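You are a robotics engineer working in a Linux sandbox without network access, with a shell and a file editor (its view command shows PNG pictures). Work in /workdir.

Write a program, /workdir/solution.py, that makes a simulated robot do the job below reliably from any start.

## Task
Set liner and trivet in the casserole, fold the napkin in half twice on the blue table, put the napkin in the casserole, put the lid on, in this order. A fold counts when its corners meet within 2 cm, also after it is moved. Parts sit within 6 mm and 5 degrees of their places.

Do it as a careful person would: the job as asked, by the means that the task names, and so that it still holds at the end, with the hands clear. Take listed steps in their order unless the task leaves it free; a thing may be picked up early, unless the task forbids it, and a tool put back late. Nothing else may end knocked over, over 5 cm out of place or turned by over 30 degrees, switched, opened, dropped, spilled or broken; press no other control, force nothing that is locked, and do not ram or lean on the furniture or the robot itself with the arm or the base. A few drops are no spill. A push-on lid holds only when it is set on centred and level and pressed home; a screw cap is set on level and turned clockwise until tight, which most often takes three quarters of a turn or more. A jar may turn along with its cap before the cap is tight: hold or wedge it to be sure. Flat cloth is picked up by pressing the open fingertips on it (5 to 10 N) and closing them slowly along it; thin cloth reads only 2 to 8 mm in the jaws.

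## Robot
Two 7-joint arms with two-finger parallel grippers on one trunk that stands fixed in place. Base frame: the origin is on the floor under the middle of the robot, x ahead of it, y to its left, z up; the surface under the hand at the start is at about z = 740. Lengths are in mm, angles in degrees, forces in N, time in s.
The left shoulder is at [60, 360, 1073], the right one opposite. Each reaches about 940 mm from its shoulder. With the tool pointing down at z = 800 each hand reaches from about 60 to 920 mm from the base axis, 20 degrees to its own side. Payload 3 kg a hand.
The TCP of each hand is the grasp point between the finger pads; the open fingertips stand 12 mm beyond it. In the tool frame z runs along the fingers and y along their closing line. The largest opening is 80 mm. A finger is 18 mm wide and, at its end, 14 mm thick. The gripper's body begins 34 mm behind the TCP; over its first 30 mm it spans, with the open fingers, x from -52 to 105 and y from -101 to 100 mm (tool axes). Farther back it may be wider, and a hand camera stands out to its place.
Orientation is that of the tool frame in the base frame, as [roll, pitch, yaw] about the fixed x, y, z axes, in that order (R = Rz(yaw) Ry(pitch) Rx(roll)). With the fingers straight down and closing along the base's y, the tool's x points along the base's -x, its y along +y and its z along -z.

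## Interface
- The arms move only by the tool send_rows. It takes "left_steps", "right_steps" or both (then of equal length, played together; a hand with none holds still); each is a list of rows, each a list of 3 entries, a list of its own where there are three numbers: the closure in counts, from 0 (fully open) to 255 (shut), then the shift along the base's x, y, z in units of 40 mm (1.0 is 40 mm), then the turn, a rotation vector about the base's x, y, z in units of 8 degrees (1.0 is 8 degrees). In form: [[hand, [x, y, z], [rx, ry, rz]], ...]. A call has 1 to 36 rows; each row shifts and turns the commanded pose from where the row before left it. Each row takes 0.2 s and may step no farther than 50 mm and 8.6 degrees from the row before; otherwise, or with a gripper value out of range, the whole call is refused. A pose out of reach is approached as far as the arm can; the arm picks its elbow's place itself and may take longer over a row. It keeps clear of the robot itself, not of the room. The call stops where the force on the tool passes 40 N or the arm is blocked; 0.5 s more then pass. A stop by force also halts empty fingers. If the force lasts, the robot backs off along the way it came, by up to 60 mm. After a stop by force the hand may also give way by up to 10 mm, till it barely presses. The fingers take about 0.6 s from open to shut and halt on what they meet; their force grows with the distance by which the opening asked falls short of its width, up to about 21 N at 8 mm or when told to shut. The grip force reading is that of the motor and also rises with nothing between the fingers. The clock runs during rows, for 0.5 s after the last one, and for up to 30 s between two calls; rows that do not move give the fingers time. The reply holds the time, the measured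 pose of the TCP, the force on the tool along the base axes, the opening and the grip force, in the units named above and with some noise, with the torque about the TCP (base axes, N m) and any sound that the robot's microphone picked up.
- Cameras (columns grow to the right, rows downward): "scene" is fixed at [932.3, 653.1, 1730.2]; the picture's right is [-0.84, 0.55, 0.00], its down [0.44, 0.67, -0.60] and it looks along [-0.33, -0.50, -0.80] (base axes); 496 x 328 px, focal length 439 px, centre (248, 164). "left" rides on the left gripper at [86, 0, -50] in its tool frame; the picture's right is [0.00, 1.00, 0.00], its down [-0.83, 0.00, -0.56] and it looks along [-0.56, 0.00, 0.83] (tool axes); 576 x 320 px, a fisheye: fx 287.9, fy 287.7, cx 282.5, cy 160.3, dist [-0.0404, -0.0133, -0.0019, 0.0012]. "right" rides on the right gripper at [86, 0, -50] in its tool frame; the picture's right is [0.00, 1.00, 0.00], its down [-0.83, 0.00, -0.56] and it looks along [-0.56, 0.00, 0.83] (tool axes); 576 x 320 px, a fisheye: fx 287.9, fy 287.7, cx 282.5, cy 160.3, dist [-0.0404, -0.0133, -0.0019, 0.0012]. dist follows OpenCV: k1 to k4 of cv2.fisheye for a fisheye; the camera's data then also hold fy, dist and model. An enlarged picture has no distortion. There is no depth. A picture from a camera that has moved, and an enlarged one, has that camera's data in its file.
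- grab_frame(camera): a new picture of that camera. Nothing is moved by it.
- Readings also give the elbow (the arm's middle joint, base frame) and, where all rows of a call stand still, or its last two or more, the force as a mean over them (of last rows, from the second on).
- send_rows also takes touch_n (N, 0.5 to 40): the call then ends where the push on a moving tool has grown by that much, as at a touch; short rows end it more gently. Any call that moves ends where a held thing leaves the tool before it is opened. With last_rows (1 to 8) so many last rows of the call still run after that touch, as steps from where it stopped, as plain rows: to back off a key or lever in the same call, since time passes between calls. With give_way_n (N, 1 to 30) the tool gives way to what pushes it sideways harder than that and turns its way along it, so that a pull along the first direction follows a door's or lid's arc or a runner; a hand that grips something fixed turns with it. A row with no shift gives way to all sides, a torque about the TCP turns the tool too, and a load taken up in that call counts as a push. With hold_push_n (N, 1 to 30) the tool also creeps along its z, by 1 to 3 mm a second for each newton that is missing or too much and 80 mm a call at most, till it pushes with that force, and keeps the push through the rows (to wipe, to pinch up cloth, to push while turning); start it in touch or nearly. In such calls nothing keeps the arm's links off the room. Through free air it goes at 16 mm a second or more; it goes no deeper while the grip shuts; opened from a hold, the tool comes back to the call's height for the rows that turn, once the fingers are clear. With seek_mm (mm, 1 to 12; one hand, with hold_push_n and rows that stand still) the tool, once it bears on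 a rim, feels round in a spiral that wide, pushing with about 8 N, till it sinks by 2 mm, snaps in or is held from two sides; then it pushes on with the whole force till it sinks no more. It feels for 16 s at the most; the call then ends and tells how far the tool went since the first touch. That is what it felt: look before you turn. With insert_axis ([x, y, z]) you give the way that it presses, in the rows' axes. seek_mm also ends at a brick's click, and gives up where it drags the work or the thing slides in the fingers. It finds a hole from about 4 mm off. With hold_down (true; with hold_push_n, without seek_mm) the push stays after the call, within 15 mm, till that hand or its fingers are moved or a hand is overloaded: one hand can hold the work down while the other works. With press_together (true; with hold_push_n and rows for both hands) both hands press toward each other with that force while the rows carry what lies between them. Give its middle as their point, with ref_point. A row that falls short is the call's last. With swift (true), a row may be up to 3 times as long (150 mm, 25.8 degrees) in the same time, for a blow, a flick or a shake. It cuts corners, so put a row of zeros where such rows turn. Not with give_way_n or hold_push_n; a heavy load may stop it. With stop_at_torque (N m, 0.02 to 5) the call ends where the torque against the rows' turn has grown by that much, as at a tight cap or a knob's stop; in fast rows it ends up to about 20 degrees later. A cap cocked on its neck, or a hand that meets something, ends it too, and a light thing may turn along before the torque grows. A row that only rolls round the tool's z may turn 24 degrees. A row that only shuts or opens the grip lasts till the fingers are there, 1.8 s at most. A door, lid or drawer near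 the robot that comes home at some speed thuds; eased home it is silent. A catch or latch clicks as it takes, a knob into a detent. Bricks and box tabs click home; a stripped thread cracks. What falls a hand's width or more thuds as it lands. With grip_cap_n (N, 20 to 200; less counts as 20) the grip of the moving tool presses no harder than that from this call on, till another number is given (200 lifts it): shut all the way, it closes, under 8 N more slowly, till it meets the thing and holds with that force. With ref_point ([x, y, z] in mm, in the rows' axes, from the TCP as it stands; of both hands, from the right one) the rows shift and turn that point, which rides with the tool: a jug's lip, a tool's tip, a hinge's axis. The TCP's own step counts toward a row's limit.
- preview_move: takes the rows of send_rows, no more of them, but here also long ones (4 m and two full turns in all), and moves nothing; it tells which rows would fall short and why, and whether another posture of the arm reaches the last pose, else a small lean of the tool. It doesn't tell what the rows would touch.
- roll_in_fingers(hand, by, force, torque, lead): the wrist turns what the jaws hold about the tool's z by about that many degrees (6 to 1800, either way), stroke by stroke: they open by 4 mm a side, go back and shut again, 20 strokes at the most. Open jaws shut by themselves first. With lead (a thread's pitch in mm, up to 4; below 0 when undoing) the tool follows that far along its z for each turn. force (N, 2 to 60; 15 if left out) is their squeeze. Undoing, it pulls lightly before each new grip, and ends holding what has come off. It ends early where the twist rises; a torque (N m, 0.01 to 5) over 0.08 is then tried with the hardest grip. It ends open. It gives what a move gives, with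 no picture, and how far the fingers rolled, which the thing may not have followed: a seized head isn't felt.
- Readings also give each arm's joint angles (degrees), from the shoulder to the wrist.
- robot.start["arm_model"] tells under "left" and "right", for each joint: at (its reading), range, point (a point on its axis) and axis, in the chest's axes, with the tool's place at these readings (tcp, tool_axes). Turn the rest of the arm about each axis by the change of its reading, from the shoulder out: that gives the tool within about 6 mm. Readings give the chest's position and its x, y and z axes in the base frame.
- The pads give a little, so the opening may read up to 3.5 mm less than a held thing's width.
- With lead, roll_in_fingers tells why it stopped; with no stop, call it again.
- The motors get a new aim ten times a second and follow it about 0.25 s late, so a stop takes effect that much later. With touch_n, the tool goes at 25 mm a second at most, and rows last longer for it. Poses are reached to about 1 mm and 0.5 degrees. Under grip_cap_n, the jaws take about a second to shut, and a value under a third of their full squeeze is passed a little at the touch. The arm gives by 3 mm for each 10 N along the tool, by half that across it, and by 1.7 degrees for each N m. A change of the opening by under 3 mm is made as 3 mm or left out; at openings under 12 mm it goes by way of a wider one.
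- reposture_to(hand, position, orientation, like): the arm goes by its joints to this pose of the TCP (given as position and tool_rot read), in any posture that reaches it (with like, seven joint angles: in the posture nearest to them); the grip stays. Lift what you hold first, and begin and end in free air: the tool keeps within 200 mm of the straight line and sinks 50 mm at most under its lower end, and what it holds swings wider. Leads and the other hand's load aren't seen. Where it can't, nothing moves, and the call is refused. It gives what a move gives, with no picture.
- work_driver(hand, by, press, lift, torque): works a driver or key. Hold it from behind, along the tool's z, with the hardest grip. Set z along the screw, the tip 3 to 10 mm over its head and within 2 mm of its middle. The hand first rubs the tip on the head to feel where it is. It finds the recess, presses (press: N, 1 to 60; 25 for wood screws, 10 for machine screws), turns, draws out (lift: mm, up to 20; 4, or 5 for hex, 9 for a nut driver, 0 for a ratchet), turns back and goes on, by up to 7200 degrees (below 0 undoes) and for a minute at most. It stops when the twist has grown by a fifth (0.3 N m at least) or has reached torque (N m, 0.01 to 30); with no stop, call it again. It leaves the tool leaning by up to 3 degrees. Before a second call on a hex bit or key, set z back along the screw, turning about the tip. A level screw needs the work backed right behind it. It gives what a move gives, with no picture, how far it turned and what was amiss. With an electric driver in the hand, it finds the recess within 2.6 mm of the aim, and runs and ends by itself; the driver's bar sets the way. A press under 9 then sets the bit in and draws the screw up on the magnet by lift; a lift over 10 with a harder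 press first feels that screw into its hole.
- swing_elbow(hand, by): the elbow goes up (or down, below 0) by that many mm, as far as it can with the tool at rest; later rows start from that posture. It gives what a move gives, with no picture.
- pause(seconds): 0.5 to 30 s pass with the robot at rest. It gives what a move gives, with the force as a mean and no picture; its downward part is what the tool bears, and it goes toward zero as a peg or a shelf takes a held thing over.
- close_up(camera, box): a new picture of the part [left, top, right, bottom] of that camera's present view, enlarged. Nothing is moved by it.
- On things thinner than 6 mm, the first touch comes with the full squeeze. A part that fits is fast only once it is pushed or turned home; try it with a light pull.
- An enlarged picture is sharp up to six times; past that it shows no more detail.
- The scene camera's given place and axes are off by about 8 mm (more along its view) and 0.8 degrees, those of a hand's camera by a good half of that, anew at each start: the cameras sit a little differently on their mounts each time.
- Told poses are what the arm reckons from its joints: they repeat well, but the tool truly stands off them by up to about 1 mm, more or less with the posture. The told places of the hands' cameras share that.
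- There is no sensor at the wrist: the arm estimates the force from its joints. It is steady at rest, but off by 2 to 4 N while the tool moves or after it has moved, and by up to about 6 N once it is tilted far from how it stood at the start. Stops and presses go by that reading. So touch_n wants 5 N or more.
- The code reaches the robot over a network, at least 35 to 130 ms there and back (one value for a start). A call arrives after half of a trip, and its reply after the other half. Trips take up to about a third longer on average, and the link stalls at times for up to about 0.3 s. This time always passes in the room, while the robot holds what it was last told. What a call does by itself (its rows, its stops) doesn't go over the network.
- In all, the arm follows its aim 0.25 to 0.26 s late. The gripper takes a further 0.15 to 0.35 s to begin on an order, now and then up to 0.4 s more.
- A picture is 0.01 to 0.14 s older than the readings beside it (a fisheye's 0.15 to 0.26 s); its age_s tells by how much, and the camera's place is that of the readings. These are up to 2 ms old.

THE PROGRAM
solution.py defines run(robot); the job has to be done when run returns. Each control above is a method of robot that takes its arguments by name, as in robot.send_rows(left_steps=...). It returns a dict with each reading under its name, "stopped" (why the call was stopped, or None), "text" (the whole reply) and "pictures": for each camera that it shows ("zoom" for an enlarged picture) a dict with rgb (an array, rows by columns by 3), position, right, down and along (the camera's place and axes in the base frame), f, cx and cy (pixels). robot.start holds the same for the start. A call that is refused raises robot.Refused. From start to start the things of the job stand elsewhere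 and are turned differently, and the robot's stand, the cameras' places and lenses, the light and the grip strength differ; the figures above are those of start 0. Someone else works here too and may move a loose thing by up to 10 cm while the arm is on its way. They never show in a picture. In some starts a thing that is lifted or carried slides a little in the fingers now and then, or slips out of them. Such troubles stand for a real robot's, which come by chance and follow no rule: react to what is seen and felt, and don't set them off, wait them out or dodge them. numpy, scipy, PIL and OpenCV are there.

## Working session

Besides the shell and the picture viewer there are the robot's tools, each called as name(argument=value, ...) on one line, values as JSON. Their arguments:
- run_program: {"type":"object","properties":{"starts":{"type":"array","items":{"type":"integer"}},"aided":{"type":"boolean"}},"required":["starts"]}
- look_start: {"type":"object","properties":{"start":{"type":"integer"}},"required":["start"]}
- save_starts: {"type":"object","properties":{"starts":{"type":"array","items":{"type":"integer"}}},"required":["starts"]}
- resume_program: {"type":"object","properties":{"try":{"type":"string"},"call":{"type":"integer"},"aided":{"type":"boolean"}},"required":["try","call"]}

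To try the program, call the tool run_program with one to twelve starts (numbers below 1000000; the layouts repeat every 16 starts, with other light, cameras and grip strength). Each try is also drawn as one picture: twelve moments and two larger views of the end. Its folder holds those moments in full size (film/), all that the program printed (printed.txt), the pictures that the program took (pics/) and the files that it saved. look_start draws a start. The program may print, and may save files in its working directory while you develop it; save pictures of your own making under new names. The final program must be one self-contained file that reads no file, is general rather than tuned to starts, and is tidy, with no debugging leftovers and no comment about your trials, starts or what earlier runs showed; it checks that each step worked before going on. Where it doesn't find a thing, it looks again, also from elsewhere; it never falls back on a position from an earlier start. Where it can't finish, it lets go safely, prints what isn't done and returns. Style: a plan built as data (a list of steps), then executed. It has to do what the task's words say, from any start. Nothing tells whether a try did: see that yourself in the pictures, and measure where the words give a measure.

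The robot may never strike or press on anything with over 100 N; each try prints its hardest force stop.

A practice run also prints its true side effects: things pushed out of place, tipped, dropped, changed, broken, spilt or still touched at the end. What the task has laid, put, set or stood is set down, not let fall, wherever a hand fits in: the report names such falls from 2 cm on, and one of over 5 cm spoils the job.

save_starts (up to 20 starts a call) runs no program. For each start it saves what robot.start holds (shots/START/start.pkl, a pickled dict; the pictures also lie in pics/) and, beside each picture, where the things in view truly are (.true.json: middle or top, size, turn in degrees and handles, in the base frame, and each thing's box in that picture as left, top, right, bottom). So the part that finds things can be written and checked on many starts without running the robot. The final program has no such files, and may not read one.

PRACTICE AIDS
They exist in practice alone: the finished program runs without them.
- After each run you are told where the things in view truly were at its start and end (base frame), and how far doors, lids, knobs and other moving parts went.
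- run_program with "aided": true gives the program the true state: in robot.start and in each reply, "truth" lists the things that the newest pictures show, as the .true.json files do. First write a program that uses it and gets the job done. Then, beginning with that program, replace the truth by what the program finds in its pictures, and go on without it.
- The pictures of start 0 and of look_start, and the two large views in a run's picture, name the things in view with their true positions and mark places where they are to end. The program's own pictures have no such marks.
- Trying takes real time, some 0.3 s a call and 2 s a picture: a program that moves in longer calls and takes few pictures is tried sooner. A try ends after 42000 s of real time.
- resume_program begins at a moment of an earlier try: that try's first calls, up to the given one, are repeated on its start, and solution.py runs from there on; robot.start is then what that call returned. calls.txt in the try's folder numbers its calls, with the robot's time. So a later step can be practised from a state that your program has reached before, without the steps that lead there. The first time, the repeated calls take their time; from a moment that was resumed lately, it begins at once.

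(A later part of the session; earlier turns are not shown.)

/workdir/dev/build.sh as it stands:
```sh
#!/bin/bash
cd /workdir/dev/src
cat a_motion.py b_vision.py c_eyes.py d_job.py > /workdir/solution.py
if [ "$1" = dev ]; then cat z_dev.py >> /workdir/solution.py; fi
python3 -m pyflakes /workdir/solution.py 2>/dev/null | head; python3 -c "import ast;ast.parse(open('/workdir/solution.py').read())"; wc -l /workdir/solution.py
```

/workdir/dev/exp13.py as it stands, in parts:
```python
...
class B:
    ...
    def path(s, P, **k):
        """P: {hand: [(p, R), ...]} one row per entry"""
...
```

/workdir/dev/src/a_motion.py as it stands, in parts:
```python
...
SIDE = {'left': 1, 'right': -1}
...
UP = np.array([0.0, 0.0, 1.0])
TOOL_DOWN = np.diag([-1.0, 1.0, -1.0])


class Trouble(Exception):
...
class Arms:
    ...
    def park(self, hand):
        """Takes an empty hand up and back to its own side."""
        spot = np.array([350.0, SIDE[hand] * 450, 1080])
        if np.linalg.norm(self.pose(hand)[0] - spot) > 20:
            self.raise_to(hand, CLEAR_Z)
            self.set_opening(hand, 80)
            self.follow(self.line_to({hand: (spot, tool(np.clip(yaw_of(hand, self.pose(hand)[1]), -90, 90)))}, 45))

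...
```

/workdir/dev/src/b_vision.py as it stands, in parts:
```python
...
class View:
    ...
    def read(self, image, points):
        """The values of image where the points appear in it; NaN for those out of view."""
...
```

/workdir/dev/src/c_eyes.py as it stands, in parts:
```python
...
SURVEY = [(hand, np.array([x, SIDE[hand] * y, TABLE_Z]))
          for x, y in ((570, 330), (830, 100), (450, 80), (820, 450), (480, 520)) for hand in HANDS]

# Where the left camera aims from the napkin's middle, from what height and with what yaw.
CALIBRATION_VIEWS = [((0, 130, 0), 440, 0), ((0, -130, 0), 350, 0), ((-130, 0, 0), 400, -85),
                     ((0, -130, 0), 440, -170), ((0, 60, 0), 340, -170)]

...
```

View /workdir/dev/m.png

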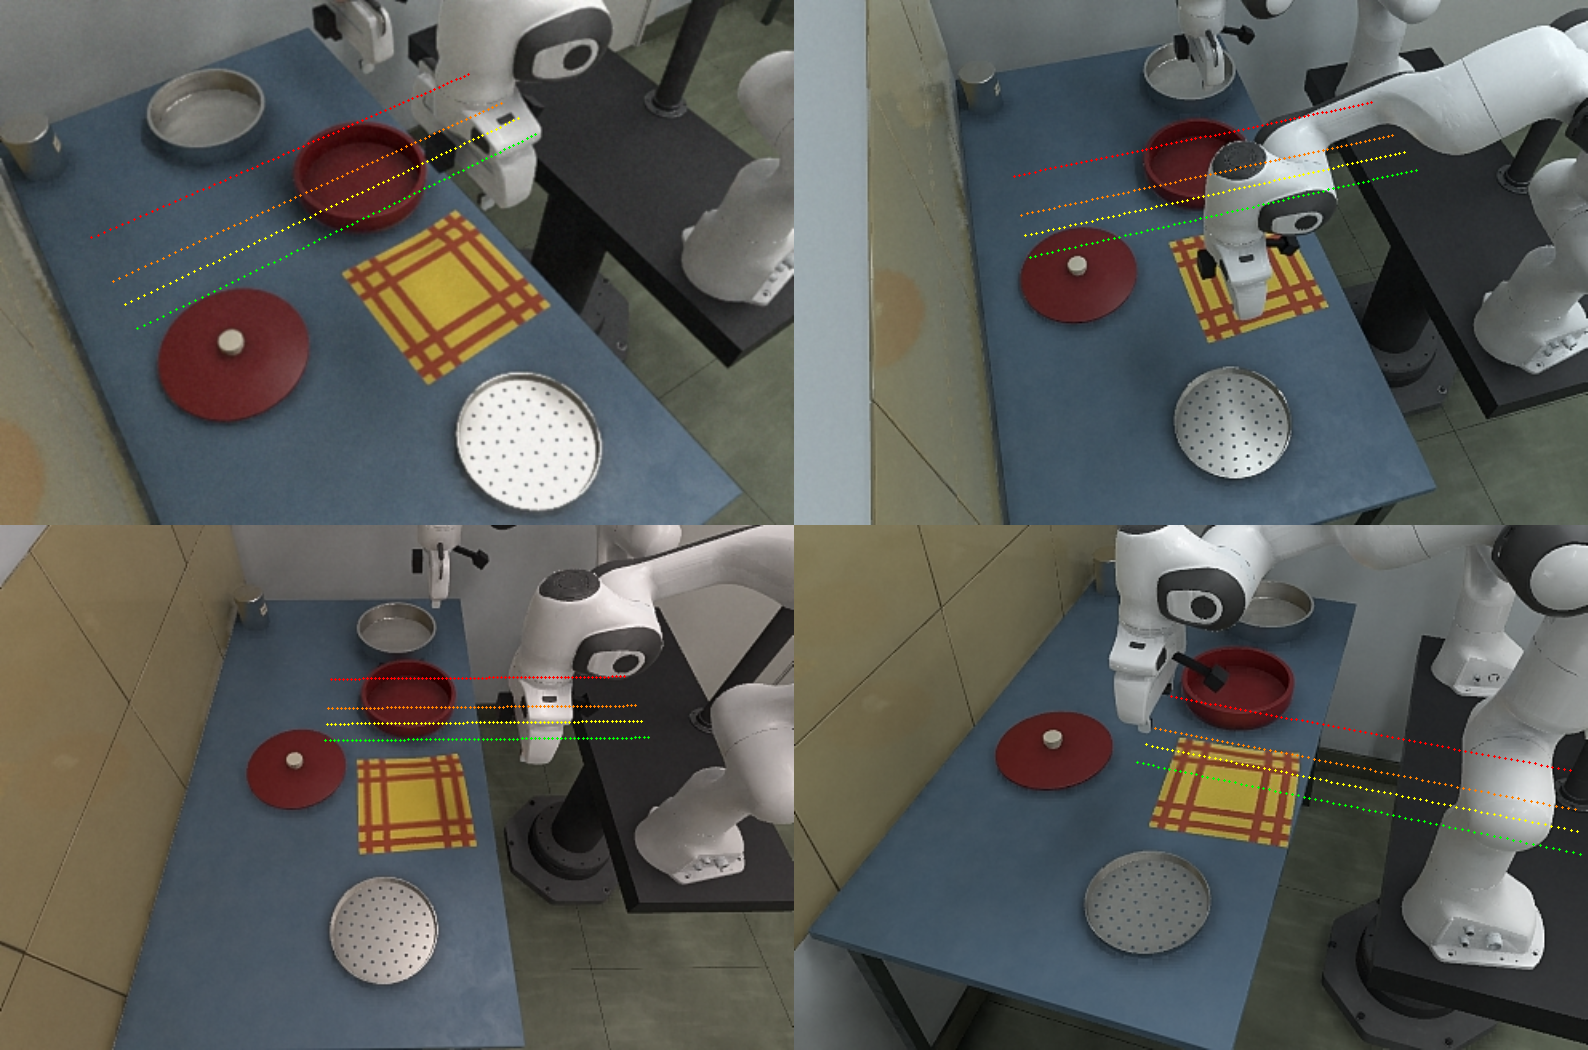

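```bash
cd /workdir/dev; python3 - <<'E'
s=open('src/a_motion.py').read()
s=s.replace("        spot = np.array([350.0, SIDE[hand] * 450, 1080])\n","        spot = PARKING[hand]\n")
s=s.replace("TOOL_DOWN = np.diag([-1.0, 1.0, -1.0])\n","TOOL_DOWN = np.diag([-1.0, 1.0, -1.0])\nPARKING = {'left': np.array([320.0, 480.0, 1080.0]), 'right': np.array([340.0, -400.0, 1080.0])}\n")
open('src/a_motion.py','w').write(s)
s=open('src/c_eyes.py').read()
s=s.replace("(820, 450), (480, 520))","(820, 380), (450, 380))")
s=s.replace("""((0, -130, 0), 350, 0), ((-130, 0, 0), 400, -85),
                     ((0, -130, 0), 440, -170), ((0, 60, 0), 340, -170)]""","""((0, 0, 0), 350, 0), ((-110, 0, 0), 400, -85),
                     ((0, 130, 0), 440, -170), ((0, 0, 0), 340, -170)]""")
open('src/c_eyes.py','w').write(s)
E
./build.sh dev; python3 -c "import sys; sys.path.insert(0,'/workdir'); import solution"; rm -f log.txt
```

```text
1109 /workdir/solution.py
```

run_program(starts=[4,5,6,10], aided=true)

```text
start 4: the program ran to its end; ended at 311 s after 216 calls; force stops 0; side effects: none; picture: runs/027_start4/film.png
truly, at the start (base frame, mm): casserole middle [492.0, -195.0, 768.0], turned -94.0 degrees; steel liner middle [550.0, -504.0, 767.0], turned 64.0 degrees; steel trivet middle [501.0, 406.0, 750.0], turned -61.0 degrees; napkin middle [520.0, 88.0, 741.0], its own corners [[384.0, 208.0, 741.0], [405.0, -50.0, 743.0], [656.0, -33.0, 743.0], [642.0, 225.0, 742.0]], 100% lying open; blue table top [700.0, -50.0, 740.0], turned -90.0 degrees; casserole top [492.0, -195.0, 756.0], turned -94.0 degrees; casserole lid middle [867.0, 42.0, 763.0], turned 65.0 degrees
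truly, at the end (base frame, mm): casserole middle [492.0, -194.0, 768.0], turned -94.0 degrees; steel liner middle [493.0, -193.0, 775.0], turned 69.0 degrees; steel trivet middle [493.0, -191.0, 762.0], turned -61.0 degrees; napkin middle [520.0, 88.0, 741.0], its own corners [[384.0, 208.0, 741.0], [405.0, -50.0, 743.0], [656.0, -33.0, 743.0], [642.0, 225.0, 742.0]], 100% lying open; blue table top [700.0, -50.0, 740.0], turned -90.0 degrees; casserole top [492.0, -194.0, 756.0], turned -94.0 degrees; casserole lid middle [867.0, 42.0, 763.0], turned 65.0 degrees
set the liner in the casserole: stopped in row 6 (right hand): the held thing left the tool; the commanded pose is now the measured one
set the trivet in the liner: the trivet is not seated
set the trivet in the liner: the trivet is not to be seen
set the trivet in the liner: the trivet is not to be seen
Not done: set the trivet in the liner; fold the napkin in half; fold the napkin in half again; put the napkin in the casserole; put the lid on

start 5: the program ran to its end; ended at 407 s after 236 calls; force stops 1, the hardest at 40 N; side effects: none; picture: runs/027_start5/film.png
truly, at the start (base frame, mm): casserole middle [504.0, -244.0, 768.0], turned 90.0 degrees; steel liner middle [544.0, -521.0, 767.0], turned -10.0 degrees; steel trivet middle [439.0, 422.0, 750.0], turned -20.0 degrees; napkin middle [520.0, 88.0, 741.0], its own corners [[384.0, 208.0, 741.0], [405.0, -50.0, 743.0], [656.0, -33.0, 743.0], [642.0, 225.0, 742.0]], 100% lying open; blue table top [700.0, -50.0, 740.0], turned -90.0 degrees; casserole top [504.0, -244.0, 756.0], turned 90.0 degrees; casserole lid middle [821.0, 22.0, 763.0], turned -107.0 degrees
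truly, at the end (base frame, mm): casserole middle [502.0, -244.0, 768.0], turned 90.0 degrees; steel liner middle [501.0, -243.0, 775.0], turned -8.0 degrees; steel trivet middle [503.0, -243.0, 762.0], turned -23.0 degrees; napkin middle [502.0, -245.0, 759.0], its own corners [[544.0, -321.0, 760.0], [543.0, -319.0, 758.0], [537.0, -321.0, 757.0], [544.0, -322.0, 762.0]], 27% lying open; blue table top [700.0, -50.0, 740.0], turned -90.0 degrees; casserole top [502.0, -244.0, 756.0], turned 90.0 degrees; casserole lid middle [821.0, 22.0, 763.0], turned -107.0 degrees
fold the napkin in half again: the pinch gathered the napkin unevenly
put the lid on: the lid has been moved
Not done: put the lid on

start 6: the program ran to its end; ended at 383 s after 227 calls; force stops 0; side effects: none; picture: runs/027_start6/film.png
truly, at the start (base frame, mm): casserole middle [582.0, -172.0, 768.0], turned -90.0 degrees; steel liner middle [608.0, -474.0, 767.0], turned -161.0 degrees; steel trivet middle [627.0, 426.0, 750.0], turned 124.0 degrees; napkin middle [520.0, 138.0, 741.0], its own corners [[384.0, 258.0, 741.0], [405.0, 0.0, 743.0], [656.0, 17.0, 743.0], [642.0, 275.0, 742.0]], 100% lying open; blue table top [700.0, 0.0, 740.0], turned -90.0 degrees; casserole top [582.0, -172.0, 756.0], turned -90.0 degrees; casserole lid middle [879.0, 20.0, 763.0], turned -102.0 degrees
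truly, at the end (base frame, mm): casserole middle [581.0, -172.0, 768.0], turned -90.0 degrees; steel liner middle [581.0, -171.0, 775.0], turned -158.0 degrees; steel trivet middle [581.0, -171.0, 762.0], turned 127.0 degrees; napkin middle [570.0, -163.0, 761.0], its own corners [[624.0, -233.0, 761.0], [620.0, -235.0, 759.0], [603.0, -239.0, 757.0], [614.0, -237.0, 762.0]], 26% lying open; blue table top [700.0, 0.0, 740.0], turned -90.0 degrees; casserole top [581.0, -172.0, 756.0], turned -90.0 degrees; casserole lid middle [879.0, 20.0, 763.0], turned -102.0 degrees
put the lid on: the lid is out of reach
Not done: put the lid on

start 10: the program ran to its end; ended at 611 s after 416 calls; force stops 1, the hardest at 40 N; side effects: none; picture: runs/027_start10/film.png
truly, at the start (base frame, mm): casserole middle [542.0, -234.0, 768.0], turned -91.0 degrees; steel liner middle [536.0, -524.0, 767.0], turned 17.0 degrees; steel trivet middle [589.0, 376.0, 750.0], turned 124.0 degrees; napkin middle [559.0, 81.0, 741.0], its own corners [[430.0, 209.0, 741.0], [436.0, -50.0, 742.0], [688.0, -47.0, 743.0], [688.0, 211.0, 742.0]], 100% lying open; blue table top [750.0, -50.0, 740.0], turned -90.0 degrees; casserole top [542.0, -234.0, 756.0], turned -91.0 degrees; casserole lid middle [897.0, -172.0, 763.0], turned 137.0 degrees
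truly, at the end (base frame, mm): casserole middle [540.0, -234.0, 768.0], turned -91.0 degrees; steel liner middle [542.0, -234.0, 775.0], turned 20.0 degrees; steel trivet middle [541.0, -231.0, 762.0], turned 126.0 degrees; napkin middle [559.0, 81.0, 741.0], its own corners [[430.0, 209.0, 741.0], [436.0, -50.0, 742.0], [688.0, -47.0, 743.0], [688.0, 211.0, 742.0]], 100% lying open; blue table top [750.0, -50.0, 740.0], turned -90.0 degrees; casserole top [540.0, -234.0, 756.0], turned -91.0 degrees; casserole lid middle [897.0, -172.0, 763.0], turned 137.0 degrees
set the trivet in the liner: the trivet is not seated
set the trivet in the liner: the trivet is not to be found
set the trivet in the liner: the trivet is not to be found
Not done: set the trivet in the liner; fold the napkin in half; fold the napkin in half again; put the napkin in the casserole; put the lid on
```

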